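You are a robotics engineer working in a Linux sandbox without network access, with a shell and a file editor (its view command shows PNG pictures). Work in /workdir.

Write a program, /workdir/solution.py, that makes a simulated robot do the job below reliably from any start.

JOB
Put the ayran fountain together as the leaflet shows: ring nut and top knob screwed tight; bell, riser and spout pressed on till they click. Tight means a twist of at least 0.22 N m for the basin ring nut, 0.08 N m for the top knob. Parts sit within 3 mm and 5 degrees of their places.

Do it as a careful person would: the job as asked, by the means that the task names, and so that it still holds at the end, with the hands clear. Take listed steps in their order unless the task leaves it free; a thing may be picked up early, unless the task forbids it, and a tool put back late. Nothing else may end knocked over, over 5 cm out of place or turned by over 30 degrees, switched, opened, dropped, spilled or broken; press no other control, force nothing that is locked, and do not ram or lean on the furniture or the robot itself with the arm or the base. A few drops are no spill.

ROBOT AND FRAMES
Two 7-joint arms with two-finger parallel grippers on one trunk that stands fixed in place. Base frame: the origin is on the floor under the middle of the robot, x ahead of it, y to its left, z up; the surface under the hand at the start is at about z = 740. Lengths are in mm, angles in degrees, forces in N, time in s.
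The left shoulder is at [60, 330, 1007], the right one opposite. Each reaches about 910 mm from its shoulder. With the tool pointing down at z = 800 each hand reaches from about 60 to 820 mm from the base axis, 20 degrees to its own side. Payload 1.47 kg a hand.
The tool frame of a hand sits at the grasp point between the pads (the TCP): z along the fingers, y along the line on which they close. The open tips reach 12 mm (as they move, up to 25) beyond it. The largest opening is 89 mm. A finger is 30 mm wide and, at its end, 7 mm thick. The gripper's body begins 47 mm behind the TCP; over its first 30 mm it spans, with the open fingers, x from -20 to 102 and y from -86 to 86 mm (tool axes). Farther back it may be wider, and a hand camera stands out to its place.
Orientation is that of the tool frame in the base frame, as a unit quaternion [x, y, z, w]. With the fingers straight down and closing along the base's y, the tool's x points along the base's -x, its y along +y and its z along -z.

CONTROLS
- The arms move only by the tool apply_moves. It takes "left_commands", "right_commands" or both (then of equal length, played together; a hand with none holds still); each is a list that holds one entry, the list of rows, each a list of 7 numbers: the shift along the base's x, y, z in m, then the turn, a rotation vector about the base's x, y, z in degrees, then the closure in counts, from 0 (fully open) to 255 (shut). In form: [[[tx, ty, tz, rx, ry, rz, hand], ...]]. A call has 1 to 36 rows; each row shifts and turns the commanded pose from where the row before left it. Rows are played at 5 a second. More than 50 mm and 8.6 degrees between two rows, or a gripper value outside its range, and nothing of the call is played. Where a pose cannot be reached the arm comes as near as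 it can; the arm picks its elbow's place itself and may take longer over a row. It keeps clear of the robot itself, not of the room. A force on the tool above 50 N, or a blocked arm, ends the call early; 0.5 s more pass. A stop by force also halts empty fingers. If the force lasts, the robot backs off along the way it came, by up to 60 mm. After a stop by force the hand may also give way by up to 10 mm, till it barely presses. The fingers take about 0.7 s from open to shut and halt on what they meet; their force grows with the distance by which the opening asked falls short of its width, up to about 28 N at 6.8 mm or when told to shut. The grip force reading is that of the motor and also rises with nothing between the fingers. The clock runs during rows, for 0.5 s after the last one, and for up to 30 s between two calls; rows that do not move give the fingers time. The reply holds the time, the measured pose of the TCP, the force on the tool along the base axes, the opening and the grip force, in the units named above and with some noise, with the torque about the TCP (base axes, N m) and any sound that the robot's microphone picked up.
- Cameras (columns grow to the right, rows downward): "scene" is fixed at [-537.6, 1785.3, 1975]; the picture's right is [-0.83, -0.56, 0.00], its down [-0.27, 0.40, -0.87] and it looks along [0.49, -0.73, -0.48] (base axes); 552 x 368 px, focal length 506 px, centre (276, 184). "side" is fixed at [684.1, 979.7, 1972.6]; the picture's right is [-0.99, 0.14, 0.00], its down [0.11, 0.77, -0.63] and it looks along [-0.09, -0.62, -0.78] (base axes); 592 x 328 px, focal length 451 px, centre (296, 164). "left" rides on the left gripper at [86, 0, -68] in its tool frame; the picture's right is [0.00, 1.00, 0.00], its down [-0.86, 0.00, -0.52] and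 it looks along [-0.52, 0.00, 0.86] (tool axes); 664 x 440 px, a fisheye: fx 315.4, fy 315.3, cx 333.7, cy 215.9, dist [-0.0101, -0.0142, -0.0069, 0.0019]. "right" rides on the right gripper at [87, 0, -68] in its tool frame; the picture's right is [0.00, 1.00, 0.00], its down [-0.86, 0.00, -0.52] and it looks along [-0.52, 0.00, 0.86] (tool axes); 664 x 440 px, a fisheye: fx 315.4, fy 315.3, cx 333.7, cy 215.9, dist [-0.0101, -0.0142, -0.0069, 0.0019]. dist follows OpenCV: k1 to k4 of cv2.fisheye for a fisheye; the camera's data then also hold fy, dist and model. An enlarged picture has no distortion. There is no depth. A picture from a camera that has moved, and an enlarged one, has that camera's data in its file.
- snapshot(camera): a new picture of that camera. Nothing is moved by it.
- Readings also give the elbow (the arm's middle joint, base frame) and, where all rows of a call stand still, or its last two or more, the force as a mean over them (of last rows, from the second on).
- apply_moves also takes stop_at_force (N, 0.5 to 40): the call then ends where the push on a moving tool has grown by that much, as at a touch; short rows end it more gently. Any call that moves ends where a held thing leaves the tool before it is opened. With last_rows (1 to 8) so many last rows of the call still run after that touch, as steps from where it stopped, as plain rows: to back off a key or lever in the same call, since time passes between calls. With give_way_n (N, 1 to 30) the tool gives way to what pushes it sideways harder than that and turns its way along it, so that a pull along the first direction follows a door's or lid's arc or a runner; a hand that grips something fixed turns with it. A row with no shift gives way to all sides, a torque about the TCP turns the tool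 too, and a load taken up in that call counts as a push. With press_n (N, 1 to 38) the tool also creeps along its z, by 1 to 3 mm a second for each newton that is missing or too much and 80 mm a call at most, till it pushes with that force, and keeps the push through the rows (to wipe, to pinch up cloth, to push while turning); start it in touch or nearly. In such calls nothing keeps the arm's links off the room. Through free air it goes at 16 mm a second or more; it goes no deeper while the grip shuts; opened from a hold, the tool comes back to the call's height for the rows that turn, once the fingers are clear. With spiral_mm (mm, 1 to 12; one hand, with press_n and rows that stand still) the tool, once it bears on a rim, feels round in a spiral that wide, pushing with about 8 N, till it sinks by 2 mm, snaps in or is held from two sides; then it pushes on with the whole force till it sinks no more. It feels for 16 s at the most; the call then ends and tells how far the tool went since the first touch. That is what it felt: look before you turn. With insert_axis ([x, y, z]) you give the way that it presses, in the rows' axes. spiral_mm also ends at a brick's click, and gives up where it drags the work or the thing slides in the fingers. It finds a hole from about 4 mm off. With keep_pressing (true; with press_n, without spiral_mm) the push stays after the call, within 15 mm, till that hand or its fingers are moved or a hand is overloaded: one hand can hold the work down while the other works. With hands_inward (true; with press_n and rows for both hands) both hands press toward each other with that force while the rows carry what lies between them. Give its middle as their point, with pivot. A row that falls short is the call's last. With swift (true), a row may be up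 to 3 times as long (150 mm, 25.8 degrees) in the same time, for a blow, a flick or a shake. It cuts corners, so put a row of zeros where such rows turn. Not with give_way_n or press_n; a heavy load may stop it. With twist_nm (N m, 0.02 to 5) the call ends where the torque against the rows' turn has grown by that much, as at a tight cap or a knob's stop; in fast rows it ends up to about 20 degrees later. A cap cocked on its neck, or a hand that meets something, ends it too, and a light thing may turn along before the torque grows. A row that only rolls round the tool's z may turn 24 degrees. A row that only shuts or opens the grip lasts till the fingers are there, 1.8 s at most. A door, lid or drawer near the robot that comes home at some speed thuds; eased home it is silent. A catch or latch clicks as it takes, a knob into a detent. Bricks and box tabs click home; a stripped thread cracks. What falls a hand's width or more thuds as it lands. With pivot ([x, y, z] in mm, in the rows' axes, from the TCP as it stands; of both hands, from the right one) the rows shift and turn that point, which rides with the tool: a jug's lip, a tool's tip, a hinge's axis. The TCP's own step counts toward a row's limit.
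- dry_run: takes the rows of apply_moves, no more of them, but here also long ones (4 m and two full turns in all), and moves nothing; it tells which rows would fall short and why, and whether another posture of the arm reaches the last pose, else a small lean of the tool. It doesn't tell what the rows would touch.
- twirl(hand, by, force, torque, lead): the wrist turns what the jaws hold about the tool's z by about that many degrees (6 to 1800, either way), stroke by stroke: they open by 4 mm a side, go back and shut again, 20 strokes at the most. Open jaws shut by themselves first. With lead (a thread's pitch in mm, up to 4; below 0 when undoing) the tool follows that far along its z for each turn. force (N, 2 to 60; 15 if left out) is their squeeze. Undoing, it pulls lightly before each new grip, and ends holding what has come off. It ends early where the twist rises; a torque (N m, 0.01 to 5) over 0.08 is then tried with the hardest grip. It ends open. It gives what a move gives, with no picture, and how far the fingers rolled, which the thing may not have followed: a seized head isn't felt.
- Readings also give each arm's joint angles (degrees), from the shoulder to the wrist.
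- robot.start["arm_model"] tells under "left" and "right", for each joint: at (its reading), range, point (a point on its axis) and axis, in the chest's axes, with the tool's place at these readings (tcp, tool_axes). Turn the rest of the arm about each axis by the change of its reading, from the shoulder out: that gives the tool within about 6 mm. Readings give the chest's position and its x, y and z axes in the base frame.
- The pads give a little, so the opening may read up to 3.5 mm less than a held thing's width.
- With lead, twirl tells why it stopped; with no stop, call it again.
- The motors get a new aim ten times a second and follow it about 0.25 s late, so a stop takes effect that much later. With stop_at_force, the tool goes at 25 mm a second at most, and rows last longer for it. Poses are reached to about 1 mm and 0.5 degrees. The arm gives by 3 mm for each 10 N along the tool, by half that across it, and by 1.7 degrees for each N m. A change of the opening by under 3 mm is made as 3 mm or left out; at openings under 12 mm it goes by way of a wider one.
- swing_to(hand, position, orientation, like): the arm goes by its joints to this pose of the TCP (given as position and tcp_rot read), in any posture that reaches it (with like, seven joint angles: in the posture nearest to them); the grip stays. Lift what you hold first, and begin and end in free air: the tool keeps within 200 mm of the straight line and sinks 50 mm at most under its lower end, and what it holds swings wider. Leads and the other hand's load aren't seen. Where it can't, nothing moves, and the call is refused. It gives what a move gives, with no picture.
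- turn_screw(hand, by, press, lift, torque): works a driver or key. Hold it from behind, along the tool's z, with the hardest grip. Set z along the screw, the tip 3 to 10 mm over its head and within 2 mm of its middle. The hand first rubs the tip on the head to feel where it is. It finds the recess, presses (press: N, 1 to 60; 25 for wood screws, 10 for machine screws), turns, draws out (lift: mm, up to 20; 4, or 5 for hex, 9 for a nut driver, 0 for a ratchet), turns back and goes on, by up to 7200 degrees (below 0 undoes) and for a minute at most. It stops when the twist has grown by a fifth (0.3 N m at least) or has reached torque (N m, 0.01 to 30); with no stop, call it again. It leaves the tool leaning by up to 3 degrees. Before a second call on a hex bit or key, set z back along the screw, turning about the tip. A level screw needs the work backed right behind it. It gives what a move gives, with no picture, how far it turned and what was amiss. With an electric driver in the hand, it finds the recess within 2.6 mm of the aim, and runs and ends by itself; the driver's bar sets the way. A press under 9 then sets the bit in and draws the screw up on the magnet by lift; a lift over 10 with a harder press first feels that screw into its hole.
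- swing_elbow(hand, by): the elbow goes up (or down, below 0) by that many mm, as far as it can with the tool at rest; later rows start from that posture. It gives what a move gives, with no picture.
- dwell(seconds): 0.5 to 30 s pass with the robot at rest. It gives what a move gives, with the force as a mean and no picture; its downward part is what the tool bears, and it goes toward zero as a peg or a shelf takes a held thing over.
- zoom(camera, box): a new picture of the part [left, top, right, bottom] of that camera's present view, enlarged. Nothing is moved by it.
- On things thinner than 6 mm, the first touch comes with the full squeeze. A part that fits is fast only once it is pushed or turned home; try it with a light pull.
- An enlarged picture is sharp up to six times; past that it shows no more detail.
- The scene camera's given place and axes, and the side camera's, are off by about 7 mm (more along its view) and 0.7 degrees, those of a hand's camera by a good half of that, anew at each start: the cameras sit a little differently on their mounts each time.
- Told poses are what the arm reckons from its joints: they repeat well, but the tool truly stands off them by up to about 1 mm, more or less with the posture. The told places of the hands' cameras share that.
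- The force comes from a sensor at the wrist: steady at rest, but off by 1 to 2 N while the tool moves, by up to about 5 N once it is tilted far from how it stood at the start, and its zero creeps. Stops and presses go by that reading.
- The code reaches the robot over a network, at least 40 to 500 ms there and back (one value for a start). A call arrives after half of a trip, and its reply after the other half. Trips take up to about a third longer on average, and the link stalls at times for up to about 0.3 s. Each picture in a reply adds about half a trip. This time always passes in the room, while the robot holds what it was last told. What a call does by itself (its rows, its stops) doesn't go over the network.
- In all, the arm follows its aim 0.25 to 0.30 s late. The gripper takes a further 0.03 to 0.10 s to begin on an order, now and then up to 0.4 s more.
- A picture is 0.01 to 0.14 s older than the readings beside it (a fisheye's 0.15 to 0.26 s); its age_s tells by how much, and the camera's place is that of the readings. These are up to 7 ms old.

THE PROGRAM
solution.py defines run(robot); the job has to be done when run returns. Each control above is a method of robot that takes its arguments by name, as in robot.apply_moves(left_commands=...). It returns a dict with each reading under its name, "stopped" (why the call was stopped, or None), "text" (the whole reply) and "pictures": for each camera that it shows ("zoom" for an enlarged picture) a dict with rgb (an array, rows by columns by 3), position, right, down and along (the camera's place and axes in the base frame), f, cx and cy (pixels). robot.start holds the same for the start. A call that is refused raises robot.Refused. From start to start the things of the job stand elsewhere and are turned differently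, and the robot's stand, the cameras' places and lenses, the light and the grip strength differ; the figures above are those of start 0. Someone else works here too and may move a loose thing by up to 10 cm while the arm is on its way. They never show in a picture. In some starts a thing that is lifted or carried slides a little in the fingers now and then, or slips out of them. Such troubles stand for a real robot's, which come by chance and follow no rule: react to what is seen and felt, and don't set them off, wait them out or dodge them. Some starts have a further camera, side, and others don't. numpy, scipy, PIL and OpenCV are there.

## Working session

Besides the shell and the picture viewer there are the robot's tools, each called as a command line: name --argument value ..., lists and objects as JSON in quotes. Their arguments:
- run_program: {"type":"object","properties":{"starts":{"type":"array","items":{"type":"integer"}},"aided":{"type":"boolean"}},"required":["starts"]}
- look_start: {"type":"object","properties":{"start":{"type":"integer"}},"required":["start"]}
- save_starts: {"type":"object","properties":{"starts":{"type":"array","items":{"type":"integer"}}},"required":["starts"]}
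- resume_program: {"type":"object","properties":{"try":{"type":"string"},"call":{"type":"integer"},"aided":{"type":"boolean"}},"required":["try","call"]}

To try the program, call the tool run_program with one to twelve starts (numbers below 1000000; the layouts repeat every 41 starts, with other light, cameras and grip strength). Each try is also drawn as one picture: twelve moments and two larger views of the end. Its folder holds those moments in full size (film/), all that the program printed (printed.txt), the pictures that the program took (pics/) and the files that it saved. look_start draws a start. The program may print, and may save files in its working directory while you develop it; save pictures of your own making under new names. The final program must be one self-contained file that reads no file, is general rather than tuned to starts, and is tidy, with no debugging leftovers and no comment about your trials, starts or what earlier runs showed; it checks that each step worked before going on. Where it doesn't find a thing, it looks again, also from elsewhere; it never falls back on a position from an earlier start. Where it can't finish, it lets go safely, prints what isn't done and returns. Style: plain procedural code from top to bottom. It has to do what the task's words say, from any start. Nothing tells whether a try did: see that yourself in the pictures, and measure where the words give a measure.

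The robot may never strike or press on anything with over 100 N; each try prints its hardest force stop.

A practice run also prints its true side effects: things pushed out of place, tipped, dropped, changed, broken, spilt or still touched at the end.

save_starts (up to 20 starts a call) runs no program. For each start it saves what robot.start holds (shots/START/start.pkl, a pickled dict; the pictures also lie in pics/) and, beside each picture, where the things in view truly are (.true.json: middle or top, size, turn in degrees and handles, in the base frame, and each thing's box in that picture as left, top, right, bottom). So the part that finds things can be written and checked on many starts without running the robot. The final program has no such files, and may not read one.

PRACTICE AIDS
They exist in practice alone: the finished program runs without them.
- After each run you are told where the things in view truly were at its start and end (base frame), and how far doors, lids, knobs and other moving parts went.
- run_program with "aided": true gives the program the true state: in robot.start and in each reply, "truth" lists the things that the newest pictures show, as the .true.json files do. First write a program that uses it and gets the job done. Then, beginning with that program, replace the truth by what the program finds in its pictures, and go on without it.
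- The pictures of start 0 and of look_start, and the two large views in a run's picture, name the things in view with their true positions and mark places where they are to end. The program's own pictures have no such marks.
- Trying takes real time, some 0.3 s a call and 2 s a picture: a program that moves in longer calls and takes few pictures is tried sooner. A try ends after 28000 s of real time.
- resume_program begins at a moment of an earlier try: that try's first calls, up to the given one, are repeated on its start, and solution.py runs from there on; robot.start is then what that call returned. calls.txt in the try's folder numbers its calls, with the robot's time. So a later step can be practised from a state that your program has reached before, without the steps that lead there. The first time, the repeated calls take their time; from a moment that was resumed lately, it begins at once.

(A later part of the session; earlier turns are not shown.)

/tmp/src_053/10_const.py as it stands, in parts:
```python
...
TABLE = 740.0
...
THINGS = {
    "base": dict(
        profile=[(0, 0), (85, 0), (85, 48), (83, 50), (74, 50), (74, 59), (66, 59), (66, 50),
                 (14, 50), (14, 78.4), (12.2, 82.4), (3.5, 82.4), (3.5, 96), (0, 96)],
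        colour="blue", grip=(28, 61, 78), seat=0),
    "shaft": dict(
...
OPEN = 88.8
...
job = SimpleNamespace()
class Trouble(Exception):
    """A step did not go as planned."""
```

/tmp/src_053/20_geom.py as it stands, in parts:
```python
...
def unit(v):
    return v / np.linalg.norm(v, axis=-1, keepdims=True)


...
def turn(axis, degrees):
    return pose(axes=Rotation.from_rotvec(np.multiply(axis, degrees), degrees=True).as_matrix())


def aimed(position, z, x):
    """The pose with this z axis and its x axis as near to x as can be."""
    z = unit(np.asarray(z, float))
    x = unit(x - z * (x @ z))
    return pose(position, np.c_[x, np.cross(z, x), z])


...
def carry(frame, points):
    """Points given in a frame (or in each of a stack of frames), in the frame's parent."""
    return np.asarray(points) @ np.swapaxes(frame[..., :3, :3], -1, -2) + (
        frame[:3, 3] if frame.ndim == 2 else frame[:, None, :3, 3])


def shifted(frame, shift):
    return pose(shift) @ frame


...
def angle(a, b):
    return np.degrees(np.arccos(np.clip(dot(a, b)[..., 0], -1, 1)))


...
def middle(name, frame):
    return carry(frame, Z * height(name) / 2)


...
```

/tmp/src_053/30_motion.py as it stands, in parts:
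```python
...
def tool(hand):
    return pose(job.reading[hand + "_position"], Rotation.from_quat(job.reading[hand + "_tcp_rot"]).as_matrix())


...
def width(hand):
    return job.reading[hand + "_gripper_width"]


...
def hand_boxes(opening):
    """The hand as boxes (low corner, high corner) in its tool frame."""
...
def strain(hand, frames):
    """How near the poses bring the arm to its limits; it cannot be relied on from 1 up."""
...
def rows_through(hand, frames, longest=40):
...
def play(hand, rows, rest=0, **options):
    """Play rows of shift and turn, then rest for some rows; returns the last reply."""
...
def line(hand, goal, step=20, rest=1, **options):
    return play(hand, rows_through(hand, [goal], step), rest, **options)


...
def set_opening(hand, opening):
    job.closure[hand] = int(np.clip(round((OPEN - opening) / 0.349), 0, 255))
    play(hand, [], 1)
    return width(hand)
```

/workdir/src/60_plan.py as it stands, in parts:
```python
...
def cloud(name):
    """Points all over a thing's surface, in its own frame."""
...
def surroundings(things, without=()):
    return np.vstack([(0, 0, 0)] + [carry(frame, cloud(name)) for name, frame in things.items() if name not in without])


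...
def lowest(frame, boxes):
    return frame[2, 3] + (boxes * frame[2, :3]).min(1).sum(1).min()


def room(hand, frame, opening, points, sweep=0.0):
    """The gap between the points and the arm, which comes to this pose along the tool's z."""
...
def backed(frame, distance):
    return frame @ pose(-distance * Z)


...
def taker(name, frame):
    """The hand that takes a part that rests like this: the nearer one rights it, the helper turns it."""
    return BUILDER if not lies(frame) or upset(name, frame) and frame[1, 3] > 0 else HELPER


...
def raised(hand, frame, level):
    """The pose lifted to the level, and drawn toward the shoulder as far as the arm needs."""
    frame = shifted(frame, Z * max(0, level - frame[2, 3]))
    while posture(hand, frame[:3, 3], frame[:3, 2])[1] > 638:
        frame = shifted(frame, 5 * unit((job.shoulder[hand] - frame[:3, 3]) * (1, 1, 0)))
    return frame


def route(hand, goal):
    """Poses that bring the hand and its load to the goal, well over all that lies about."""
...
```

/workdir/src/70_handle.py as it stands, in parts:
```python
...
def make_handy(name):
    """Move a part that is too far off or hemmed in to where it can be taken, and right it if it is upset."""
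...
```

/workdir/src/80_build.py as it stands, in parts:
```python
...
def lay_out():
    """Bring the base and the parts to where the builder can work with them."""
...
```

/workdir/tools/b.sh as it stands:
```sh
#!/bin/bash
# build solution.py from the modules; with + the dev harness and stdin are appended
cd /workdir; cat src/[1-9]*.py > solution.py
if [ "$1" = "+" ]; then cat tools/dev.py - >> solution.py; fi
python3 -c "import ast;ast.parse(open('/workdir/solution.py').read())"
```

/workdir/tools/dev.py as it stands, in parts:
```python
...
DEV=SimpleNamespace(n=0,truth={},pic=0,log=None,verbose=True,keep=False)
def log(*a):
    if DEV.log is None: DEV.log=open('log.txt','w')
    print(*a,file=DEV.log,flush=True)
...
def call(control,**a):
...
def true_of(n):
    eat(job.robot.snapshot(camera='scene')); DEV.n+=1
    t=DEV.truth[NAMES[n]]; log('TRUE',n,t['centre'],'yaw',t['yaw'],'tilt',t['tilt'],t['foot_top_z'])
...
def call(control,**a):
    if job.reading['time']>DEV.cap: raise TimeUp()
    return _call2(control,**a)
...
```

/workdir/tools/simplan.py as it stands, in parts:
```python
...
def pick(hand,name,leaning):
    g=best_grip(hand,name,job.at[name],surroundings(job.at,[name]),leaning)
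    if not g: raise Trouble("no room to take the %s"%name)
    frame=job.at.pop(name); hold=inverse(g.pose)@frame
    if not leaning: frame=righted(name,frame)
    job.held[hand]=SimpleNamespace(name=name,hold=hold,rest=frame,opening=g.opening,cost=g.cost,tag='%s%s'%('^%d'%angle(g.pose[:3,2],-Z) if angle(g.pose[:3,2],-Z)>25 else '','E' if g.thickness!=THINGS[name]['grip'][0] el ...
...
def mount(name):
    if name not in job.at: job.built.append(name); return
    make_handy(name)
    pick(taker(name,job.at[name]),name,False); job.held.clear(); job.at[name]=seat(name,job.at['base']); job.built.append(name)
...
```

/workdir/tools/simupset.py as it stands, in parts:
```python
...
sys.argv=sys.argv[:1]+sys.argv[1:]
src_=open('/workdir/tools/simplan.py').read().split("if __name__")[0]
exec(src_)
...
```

```bash
cd /workdir; for r in 053_start110 051_start93 041_start84 053_start120 053_start114; do echo "#### $r"; grep -B5 -E "^!!.*knob slipped" runs/$r/log.txt | grep -vE "^--" | sed -E "s/ J \[.*\] E \[[^]]*\]//; s/ T \[[^]]*\]//" | cut -c1-175; done | head -110
```

```text
#### 053_start110
433 t1000 apply r  7 [400.4, -109.7, 898.8] F [1.4, 2.5, -1.6] w 33.6 g 0.0 | head pan, tilt: [-1.3, 51.6]
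434 t1002 apply r  10 [400.6, -110.1, 1070.2] F [1.6, 2.6, -1.6] w 33.6 g 0.0 | head pan, tilt: [-1.3, 51.6]
435 t1004 swing r {'to': [300.0, -390.0, 1080.0]}  [299.8, -390.0, 1079.5] F [0.0, 0.8, -0.3] w 33.6 g 0.1 | head pan, tilt: [-1.3, 51.6]
>> set_down left call 435
436 t1009 apply l  22 [437.6, -87.7, 840.7] F [-0.3, -0.7, -0.3] w 0.0 g 22.7 | head pan, tilt: [-1.3, 51.6] / stopped in row 19 (left hand): the held thing left the tool
!! set_down Trouble the knob slipped out of the fingers
454 t1052 apply l  4 [451.0, -80.1, 795.2] F [-0.3, -0.5, -0.2] w 42.3 g 0.1 | head pan, tilt: [-1.3, 51.6]
455 t1054 apply l {'stop_at_force': 6} 7 [450.3, -80.0, 767.1] F [-0.4, -0.6, -0.3] w 42.3 g 0.1 | head pan, tilt: [-1.3, 51.6]
456 t1055 apply l  1 [450.3, -79.9, 766.9] F [-0.3, -0.6, -0.2] w 22.3 g 28.1 | head pan, tilt: [-1.3, 51.6]
457 t1057 apply l  3 [450.3, -79.9, 766.9] F [-0.3, -0.5, -0.2] w 22.3 g 28.2 | head pan, tilt: [-1.3, 51.6]
458 t1058 apply l  6 [449.7, -79.8, 810.0] F [-0.1, -0.5, -0.5] w 0.0 g 17.8 | head pan, tilt: [-1.3, 51.6] / stopped in row 5 (left hand): the held thing left the tool
!! mount Trouble the knob slipped out of the fingers
478 t1105 apply l  1 [436.8, -76.3, 767.3] F [-0.1, -0.7, 0.9] w 22.3 g 27.7 | head pan, tilt: [-1.3, 51.6]
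479 t1106 apply l  3 [436.8, -76.3, 767.3] F [0.2, -1.0, 1.2] w 22.3 g 28.2 | head pan, tilt: [-1.3, 51.6]
480 t1108 apply l  7 [437.0, -76.4, 817.2] F [-0.1, -0.6, -1.0] w 22.3 g 28.0 | head pan, tilt: [-1.3, 51.6]
>> set_down left call 480
481 t1110 apply l  29 [435.2, -80.6, 859.6] F [-0.3, -0.7, -0.2] w 0.0 g 15.4 | head pan, tilt: [-1.3, 51.6] / stopped in row 5 (left hand): the held thing left the tool
!! set_down Trouble the knob slipped out of the fingers
548 t1248 apply l  4 [556.6, 193.1, 795.0] F [-0.2, -0.3, -0.2] w 42.3 g 0.1 | head pan, tilt: [-1.3, 51.6]
549 t1250 apply l {'stop_at_force': 6} 7 [557.1, 193.2, 767.2] F [-0.2, -0.2, -0.1] w 42.3 g 0.1 | head pan, tilt: [-1.3, 51.6]
550 t1251 apply l  1 [557.1, 193.2, 767.2] F [-0.2, -0.2, 0.0] w 22.9 g 28.1 | head pan, tilt: [-1.3, 51.6]
551 t1252 apply l  3 [557.1, 193.2, 767.2] F [-0.3, -0.1, -0.1] w 22.9 g 27.9 | head pan, tilt: [-1.3, 51.6]
552 t1254 apply l  6 [557.3, 193.1, 810.4] F [-0.2, -0.1, -0.4] w 0.0 g 22.7 | head pan, tilt: [-1.3, 51.6] / stopped in row 5 (left hand): the held thing left the tool
!! mount Trouble the knob slipped out of the fingers
577 t1306 apply l  1 [556.2, 193.8, 767.0] F [-0.6, -0.3, -0.2] w 22.9 g 28.4 | head pan, tilt: [-1.3, 51.6]
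578 t1308 apply l  3 [556.2, 193.8, 767.0] F [-0.6, -0.2, -0.3] w 22.9 g 28.2 | head pan, tilt: [-1.3, 51.6]
579 t1310 apply l  6 [556.1, 193.7, 811.8] F [-0.4, -0.2, -0.8] w 22.9 g 27.9 | head pan, tilt: [-1.3, 51.6]
>> set_on knob call 579
580 t1311 apply l  16 [556.5, 189.7, 902.5] F [-0.4, -0.2, -0.3] w 0.0 g 22.6 | head pan, tilt: [-1.3, 51.6] / stopped in row 6 (left hand): the held thing left the tool
!! set_on Trouble the knob slipped out of the fingers
603 t1359 apply l  4 [555.6, 218.7, 794.5] F [-0.5, -0.2, -0.1] w 42.9 g 0.0 | head pan, tilt: [-1.3, 51.6]
604 t1361 apply l {'stop_at_force': 6} 7 [555.5, 217.6, 766.9] F [-0.5, -0.1, -0.2] w 42.9 g 0.0 | head pan, tilt: [-1.3, 51.6]
605 t1362 apply l  1 [555.5, 217.8, 766.9] F [-0.5, -0.2, -0.2] w 22.0 g 27.6 | head pan, tilt: [-1.3, 51.6]
606 t1363 apply l  3 [555.5, 217.7, 766.9] F [-0.5, -0.2, -0.2] w 22.0 g 27.2 | head pan, tilt: [-1.3, 51.6]
607 t1365 apply l  6 [556.0, 217.8, 812.9] F [-0.4, 0.1, -0.4] w 0.0 g 22.8 | head pan, tilt: [-1.3, 51.6] / stopped in row 6 (left hand): the held thing left the tool
!! mount Trouble the knob slipped out of the fingers
630 t1413 apply l  4 [562.6, 242.0, 794.6] F [-0.5, -0.4, -0.3] w 42.9 g 0.0 | head pan, tilt: [-1.3, 51.6]
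631 t1415 apply l {'stop_at_force': 6} 7 [561.7, 241.9, 767.1] F [-0.5, -0.4, -0.2] w 42.9 g 0.1 | head pan, tilt: [-1.3, 51.6]
632 t1416 apply l  1 [561.7, 241.9, 767.2] F [-0.5, -0.3, -0.2] w 22.3 g 28.2 | head pan, tilt: [-1.3, 51.6]
633 t1417 apply l  3 [561.7, 241.9, 767.2] F [-0.7, -0.3, -0.2] w 22.3 g 28.0 | head pan, tilt: [-1.3, 51.6]
634 t1418 apply l  6 [562.0, 242.1, 812.2] F [-0.5, -0.4, -0.4] w 0.0 g 22.7 | head pan, tilt: [-1.3, 51.6] / stopped in row 6 (left hand): the held thing left the tool
!! mount Trouble the knob slipped out of the fingers
#### 051_start93
388 t896 apply l  4 [412.0, -98.4, 794.7] F [-0.1, -0.4, 0.3] w 42.8 g 0.0 | 
389 t898 apply l {'stop_at_force': 6} 7 [412.0, -98.8, 767.0] F [-0.2, 0.0, 0.4] w 42.8 g 0.1 | 
390 t900 apply l  1 [411.9, -98.7, 767.0] F [-0.4, 0.1, 0.4] w 22.8 g 27.3 | 
391 t901 apply l  3 [411.9, -98.7, 767.0] F [-0.2, -0.2, 0.3] w 22.8 g 28.2 | 
392 t903 apply l  6 [411.8, -99.1, 812.2] F [-0.4, -0.1, 0.0] w 0.0 g 22.8 | stopped in row 6 (left hand): the held thing left the tool
!! mount Trouble the knob slipped out of the fingers
412 t944 apply l  1 [411.3, -98.7, 767.0] F [-0.2, -0.2, 0.3] w 22.8 g 28.1 | 
413 t946 apply l  3 [411.3, -98.7, 767.0] F [0.0, -0.3, 0.3] w 22.8 g 27.8 | 
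414 t948 apply l  6 [410.8, -98.9, 811.8] F [-0.2, -0.5, -0.5] w 22.8 g 28.0 | 
>> set_on knob call 414
415 t950 apply l  17 [416.1, -79.0, 913.2] F [-0.4, -0.1, -0.4] w 0.0 g 22.9 | heard: thud / stopped in row 7 (left hand): the held thing left the tool
!! set_on Trouble the knob slipped out of the fingers
#### 041_start84
481 t1091 apply l  1 [455.7, 21.4, 767.7] F [-0.2, 0.2, -0.5] w 22.9 g 28.5 | head pan, tilt: [2.9, 49.9]
482 t1092 apply l  3 [455.7, 21.4, 767.7] F [-0.1, 0.3, -0.3] w 22.9 g 28.1 | head pan, tilt: [2.9, 49.9]
483 t1094 apply l  6 [455.9, 21.6, 812.3] F [-0.1, -0.2, -1.1] w 22.9 g 27.8 | head pan, tilt: [2.9, 49.9]
>> set_on knob call 483
484 t1096 apply l  16 [461.6, 24.2, 904.3] F [-0.5, -0.3, -1.0] w 0.0 g 22.1 | head pan, tilt: [2.9, 49.9] / heard: thud / stopped in row 6 (left hand): the held thing left th
!! set_on Trouble the knob slipped out of the fingers
#### 053_start120
366 t865 apply r  1 [661.2, -419.9, 767.8] F [-0.6, 1.3, 0.6] w 22.8 g 27.4 | 
367 t866 apply r  3 [661.2, -419.9, 767.8] F [-0.6, 1.3, 0.7] w 22.8 g 27.8 | 
368 t868 apply r  6 [661.2, -420.0, 813.0] F [-0.6, 1.1, -0.3] w 22.8 g 27.7 | 
>> hand_over knob call 368
369 t872 apply r  24 [571.7, -267.4, 859.5] F [-0.5, 1.1, 0.0] w 0.0 g 22.6 | heard: thud / stopped in row 14 (right hand): the held thing left the tool
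!! hand_over Trouble the knob slipped out of the fingers
405 t942 apply l  1 [504.4, -75.1, 767.5] F [0.9, -1.4, 2.2] w 22.8 g 27.8 | 
406 t944 apply l  3 [504.4, -75.0, 767.5] F [1.4, -1.8, 2.7] w 22.8 g 27.6 | 
407 t945 apply l  6 [504.4, -74.4, 812.0] F [0.9, -1.4, 0.0] w 22.8 g 27.3 | 
>> set_on knob call 407
408 t948 apply l  16 [573.0, 26.9, 968.1] F [0.0, -1.7, 0.0] w 0.0 g 22.8 | stopped in row 10 (left hand): the held thing left the tool
!! set_on Trouble the knob slipped out of the fingers
#### 053_start114
374 t966 apply r  1 [406.6, -20.6, 767.3] F [-0.7, -0.2, 0.0] w 22.8 g 27.8 | head pan, tilt: [-2.1, 50.6]
375 t968 apply r  3 [406.7, -20.6, 767.3] F [-0.7, -0.2, -0.1] w 22.8 g 28.1 | head pan, tilt: [-2.1, 50.6]
376 t970 apply r  6 [406.8, -20.7, 812.3] F [-1.1, -0.1, -0.7] w 22.8 g 27.6 | head pan, tilt: [-2.1, 50.6]
>> hand_over knob call 376
377 t974 apply r  36 [422.2, 3.1, 872.4] F [-0.9, 0.4, -0.1] w 0.0 g 21.3 | head pan, tilt: [-2.1, 50.6] / heard: thud / stopped in row 16 (right hand): the held thing left th
!! hand_over Trouble the knob slipped out of the fingers
```

```bash
cd /workdir; cat > /tmp/stage2.py <<'E'

# ---- staged drops
DEV.cap=2000; DEV.drops=0
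def foot_pose(hand):
    load=job.held[hand]; pts=surroundings(job.at); c=job.at['base'][:3,3]; opts=[]
    for phi in DEV.rng.permutation(np.arange(0,360,15)):
        out=turn(Z,phi)[:3,0]
        for lean in (18,24,30,36,42):
            along=unit(-Z*np.cos(np.radians(lean))-out*np.sin(np.radians(lean)))
            for sgn in (1,-1):
                F=aimed(c+out*140+Z*40,along,sgn*out)
                p=carry(F@load.hold,cloud(load.name))
                F=shifted(F,Z*(TABLE+3-p[:,2].min())-out*(np.hypot(*(p-c)[:,:2].T).min()-86.5))
                lo=lowest(F,hand_boxes(width(hand)+6))
                if lo<TABLE+2: F=shifted(F,Z*(TABLE+2-lo))
                near=cKDTree(surroundings(job.at,job.built)).query(carry(F@load.hold,cloud(load.name)))[0].min()
                if near>8 and max(strain(hand,F),strain(hand,backed(F,110)))<0.8 and room(hand,F,width(hand)+10,pts,110)>3: return F
def staged(hand):
    load=job.held[hand]; name=load.name
    if DEV.left.get(name,0)<=0 or DEV.rng.random()>0.6: return None
    DEV.left[name]-=1
    return 'foot' if 'basin' in job.built and name in('knob','spout','impeller','ring nut','riser','bell') and DEV.rng.random()<0.45 else 'route'
_fr=follow_route
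def follow_route(hand,goal):
    how=hand in job.held and sys._getframe(2).f_code.co_name!='swing_over' and sys._getframe(1).f_code.co_name=='travel' and staged(hand)
    if not how: return _fr(hand,goal)
    name=job.held[hand].name; F=how=='foot' and foot_pose(hand)
    if how=='foot' and F is not None:
        _fr(hand,raised(hand,backed(F,110),0)); line(hand,backed(F,20),rest=2); line(hand,F,step=4,stop_at_force=5)
        set_opening(hand,width(hand)+8); play(hand,[],4); del job.held[hand]; line(hand,backed(tool(hand),110),step=12)
    else:
        how='route'; rows=rows_through(hand,route(hand,goal)); k=int(DEV.rng.integers(min(4,len(rows)-1),min(len(rows),22)))
        shut=job.closure[hand]; job.closure[hand]=int(np.clip(round((OPEN-width(hand)-16)/0.349),0,255))
        rows=[[*map(float,r),shut if i<k-2 else job.closure[hand]] for i,r in enumerate(rows[:k+1]+[[0]*6]*5)]
        del job.held[hand]; call('apply_moves',**{hand+'_commands':[rows]})
    DEV.drops+=1; log('== DROP',name,how,'tool',tool(hand)[:3,3].round(),'base',job.at['base'][:2,3].round())
    try: true_of(name)
    except KeyError: pass
    raise Trouble('staged %s drop of the %s'%(how,name))
def persist(work,tries):
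    bad=0; at=0
    while bad<5:
        try: return work()
        except (Trouble, job.robot.Refused) as trouble:
            print('Starting over: t%d'%job.reading['time'],trouble); bad=0 if 'staged' in str(trouble) or len(job.built)>at else bad+1; at=len(job.built)
_run2=run
def run(robot):
    DEV.rng=np.random.default_rng(int(robot.start['pictures']['left']['rgb'].sum()))
    DEV.left={n:int(DEV.rng.random()<p)+int(DEV.rng.random()<p-1) for n,p in PARTS.items()}; log('PLAN',DEV.left)
    _run2(robot)
PARTS={'gasket':.25,'ring nut':.6,'impeller':.7,'bell':.5,'riser':.6,'dish':.4,'spout':1,'knob':2}
def screw_knob(place): return True
_cs=check_seat
def check_seat(name,place):
    if name!='knob': _cs(name,place)
E
tools/b.sh + < /tmp/stage2.py; grep -n "def turn\b\|def turn(\|def aimed" -A6 src/20_geom.py | head -30; cat tools/simplan.py | head -70
```

```text
16:def turn(axis, degrees):
17-    return pose(axes=Rotation.from_rotvec(np.multiply(axis, degrees), degrees=True).as_matrix())
18-
19-
20:def aimed(position, z, x):
21-    """The pose with this z axis and its x axis as near to x as can be."""
22-    z = unit(np.asarray(z, float))
23-    x = unit(x - z * (x @ z))
24-    return pose(position, np.c_[x, np.cross(z, x), z])
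25-
26-
import sys,pickle,json,time,glob
sys.path.insert(0,'/workdir')
import numpy as np
src=''.join(open(f).read() for f in sorted(glob.glob('/workdir/src/[1-9]*.py')))
NAMES={"base":"fountain base","gasket":"basin gasket","basin":"copper basin","ring nut":"basin ring nut","impeller":"pump impeller","bell":"pump bell","riser":"riser tube","dish":"foam dish","spout":"twin spout","knob":"top knob","stand":"tube stand","leaflet":"leaflet"}
exec(src)
class R:
    start=pickle.load(open('/workdir/shots/0/start.pkl','rb'))
    class Refused(Exception): pass
def truth(s):
    T={}
    for f in glob.glob(f'/workdir/shots/{s}/pics/*.true.json')+glob.glob(f'/workdir/shots/{s+41}/pics/*.true.json'):
        t=json.load(open(f)); t=t.get('things',t) if isinstance(t,dict) else t
        for x in t: T.setdefault(x['name'],x)
    return T
def load(s):
    begin(R); T=truth(s)
    for n,tn in NAMES.items():
        if tn not in T: continue
        t=T[tn]; c=np.array(t['centre'],float)
        if n=='leaflet':
            F=pose([*c[:2],TABLE])@turn(Z,t['yaw']+90); job.at[n]=F@pose(-94*X); continue
        yaw={'spout':t['yaw']-90,'riser':t['yaw']+(-62 if s%2 else 62)}.get(n,t['yaw'])
        job.at[n]=resting(n,np.r_[c[:2],TABLE],yaw,rests_of(n)[int(t['tilt']>45)])
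    places = np.array([frame[:2, 3] for frame in job.at.values()])
    job.zone = np.array([places.min(0) - 40, places.max(0) + 40])
EV=[]
def pick(hand,name,leaning):
    g=best_grip(hand,name,job.at[name],surroundings(job.at,[name]),leaning)
    if not g: raise Trouble("no room to take the %s"%name)
    frame=job.at.pop(name); hold=inverse(g.pose)@frame
    if not leaning: frame=righted(name,frame)
    job.held[hand]=SimpleNamespace(name=name,hold=hold,rest=frame,opening=g.opening,cost=g.cost,tag='%s%s'%('^%d'%angle(g.pose[:3,2],-Z) if angle(g.pose[:3,2],-Z)>25 else '','E' if g.thickness!=THINGS[name]['grip'][0] else ''))
def lift(*a): pass
def relocate(hand,name,leaning):
    pick(hand,name,leaning); set_down(hand)
def set_down(hand):
    load=job.held[hand]; spot=free_spot(hand); job.held.pop(hand); job.at[load.name]=settled(load.name,spot)
    EV.append('%s:%s%s'%(hand[0],load.name+load.tag,'' if is_handy(load.name,job.at[load.name]) else '(UNHANDY)'))
def slide_base():
    hand=easier_hand('base'); pick(hand,'base',True); old=job.held.pop(hand).rest; job.at['base']=job.site
    track=[carry(f,cloud('base')) for f in np.linspace(old,job.site,8)]
    hit=[n for n in job.at if n!='base' and not is_on(n) and cKDTree(np.vstack(track)).query(carry(job.at[n],cloud(n)))[0].min()<3]
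    EV.append('slide%s%d%s'%(hand[0],apart(old,job.site),'HIT%s'%hit if hit else ''))
def mount(name):
    if name not in job.at: job.built.append(name); return
    make_handy(name)
    pick(taker(name,job.at[name]),name,False); job.held.clear(); job.at[name]=seat(name,job.at['base']); job.built.append(name)
def disturb(rng):
    for _ in range(100):
        n=rng.choice([n for n in job.at if n in ORDER]); a=rng.uniform(0,6.28); f=shifted(job.at[n],rng.uniform(40,100)*np.array([np.cos(a),np.sin(a),0]))
        if cKDTree(surroundings(job.at,[n])[:,:2]).query(carry(f,cloud(n))[:,:2])[0].min()>15 and min(np.linalg.norm(f[:2,3]-job.shoulder[h][:2]) for h in job.shoulder)<790 and f[0,3]>300:
            job.at[n]=f; return n
if __name__=='__main__':
    seed=int(sys.argv[1])
    for s in map(int,sys.argv[2:]):
        load(s); EV.clear(); t=time.process_time(); rng=np.random.default_rng(seed*100+s)
        for _ in range(3*(seed>0)): disturb(rng)
        try:
            lay_out(); EV.append('|')
            for n in ORDER: mount(n)
            res=''
        except Trouble as e: res='FAIL %s'%e
        print(s,res,' '.join(EV),'site %d,%d'%tuple(job.site[:2,3]),'%.0fs'%(time.process_time()-t),flush=True)
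```

```bash
cd /workdir; cat > /tmp/t3.py <<'E'
import sys; sys.argv=['x']
exec(open('/workdir/tools/simplan.py').read().split("if __name__")[0])
DEV=SimpleNamespace(rng=np.random.default_rng(1))
s=open('/tmp/stage2.py').read(); exec(s[s.index('def foot_pose'):s.index('def staged')])
for st in (3,7,10,22):
    load(st); lay_out()
    for n in ('gasket','basin'): mount(n)
    for name in ('ring nut','impeller','bell','riser','spout','knob'):
        make_handy(name); h=taker(name,job.at[name]); old=job.at[name]; pick(h,name,False)
        width=lambda hand: THINGS[name]['grip'][0]
        t=time.time(); F=foot_pose(h); print(st,name,h,F is not None and (F[:3,3].round(),round(angle(F[:3,2],-Z)),round(np.hypot(*(middle(name,F@job.held[h].hold)-job.at['base'][:3,3])[:2]))),'%.1f'%(time.time()-t))
        job.held.clear(); job.at[name]=old
E
python3 /tmp/t3.py
```

```text
3 ring nut left (array([577., 159., 775.]), 18, 108) 0.1
3 impeller left (array([495.,  19., 783.]), 18, 107) 0.1
3 bell left (array([512., -46., 820.]), 18, 121) 0.3
3 riser right (array([445.,  92., 771.]), 24, 133) 0.2
3 spout right (array([477.,  49., 770.]), 18, 104) 0.2
3 knob right (array([640., -75., 771.]), 24, 100) 0.0
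7 ring nut left (array([536.,  42., 775.]), 18, 108) 0.4
7 impeller left (array([664., 206., 782.]), 18, 102) 0.1
7 bell left (array([670., 228., 820.]), 18, 121) 0.3
7 riser right (array([635., -69., 770.]), 18, 133) 0.2
7 spout right (array([505.,  99., 770.]), 18, 104) 0.4
7 knob right (array([602., -25., 770.]), 18, 100) 0.2
10 ring nut left (array([552.,  20., 775.]), 18, 108) 0.1
10 impeller left (array([519.,  70., 780.]), 36, 103) 0.0
10 bell left (array([504.,  66., 820.]), 18, 121) 0.2
10 riser right (array([471., 144., 771.]), 24, 133) 0.1
10 spout right (array([522., 165., 771.]), 36, 102) 0.1
10 knob right (array([633., -27., 771.]), 36, 99) 0.2
22 ring nut left (array([581., 199., 775.]), 18, 108) 0.1
22 impeller left (array([526., -11., 782.]), 18, 102) 0.0
22 bell left (array([546., 214., 820.]), 18, 121) 0.1
22 riser right (array([413.,  85., 770.]), 18, 133) 0.5
22 spout right (array([581., -45., 770.]), 18, 104) 0.1
22 knob right (array([614., -39., 771.]), 36, 99) 0.5
```

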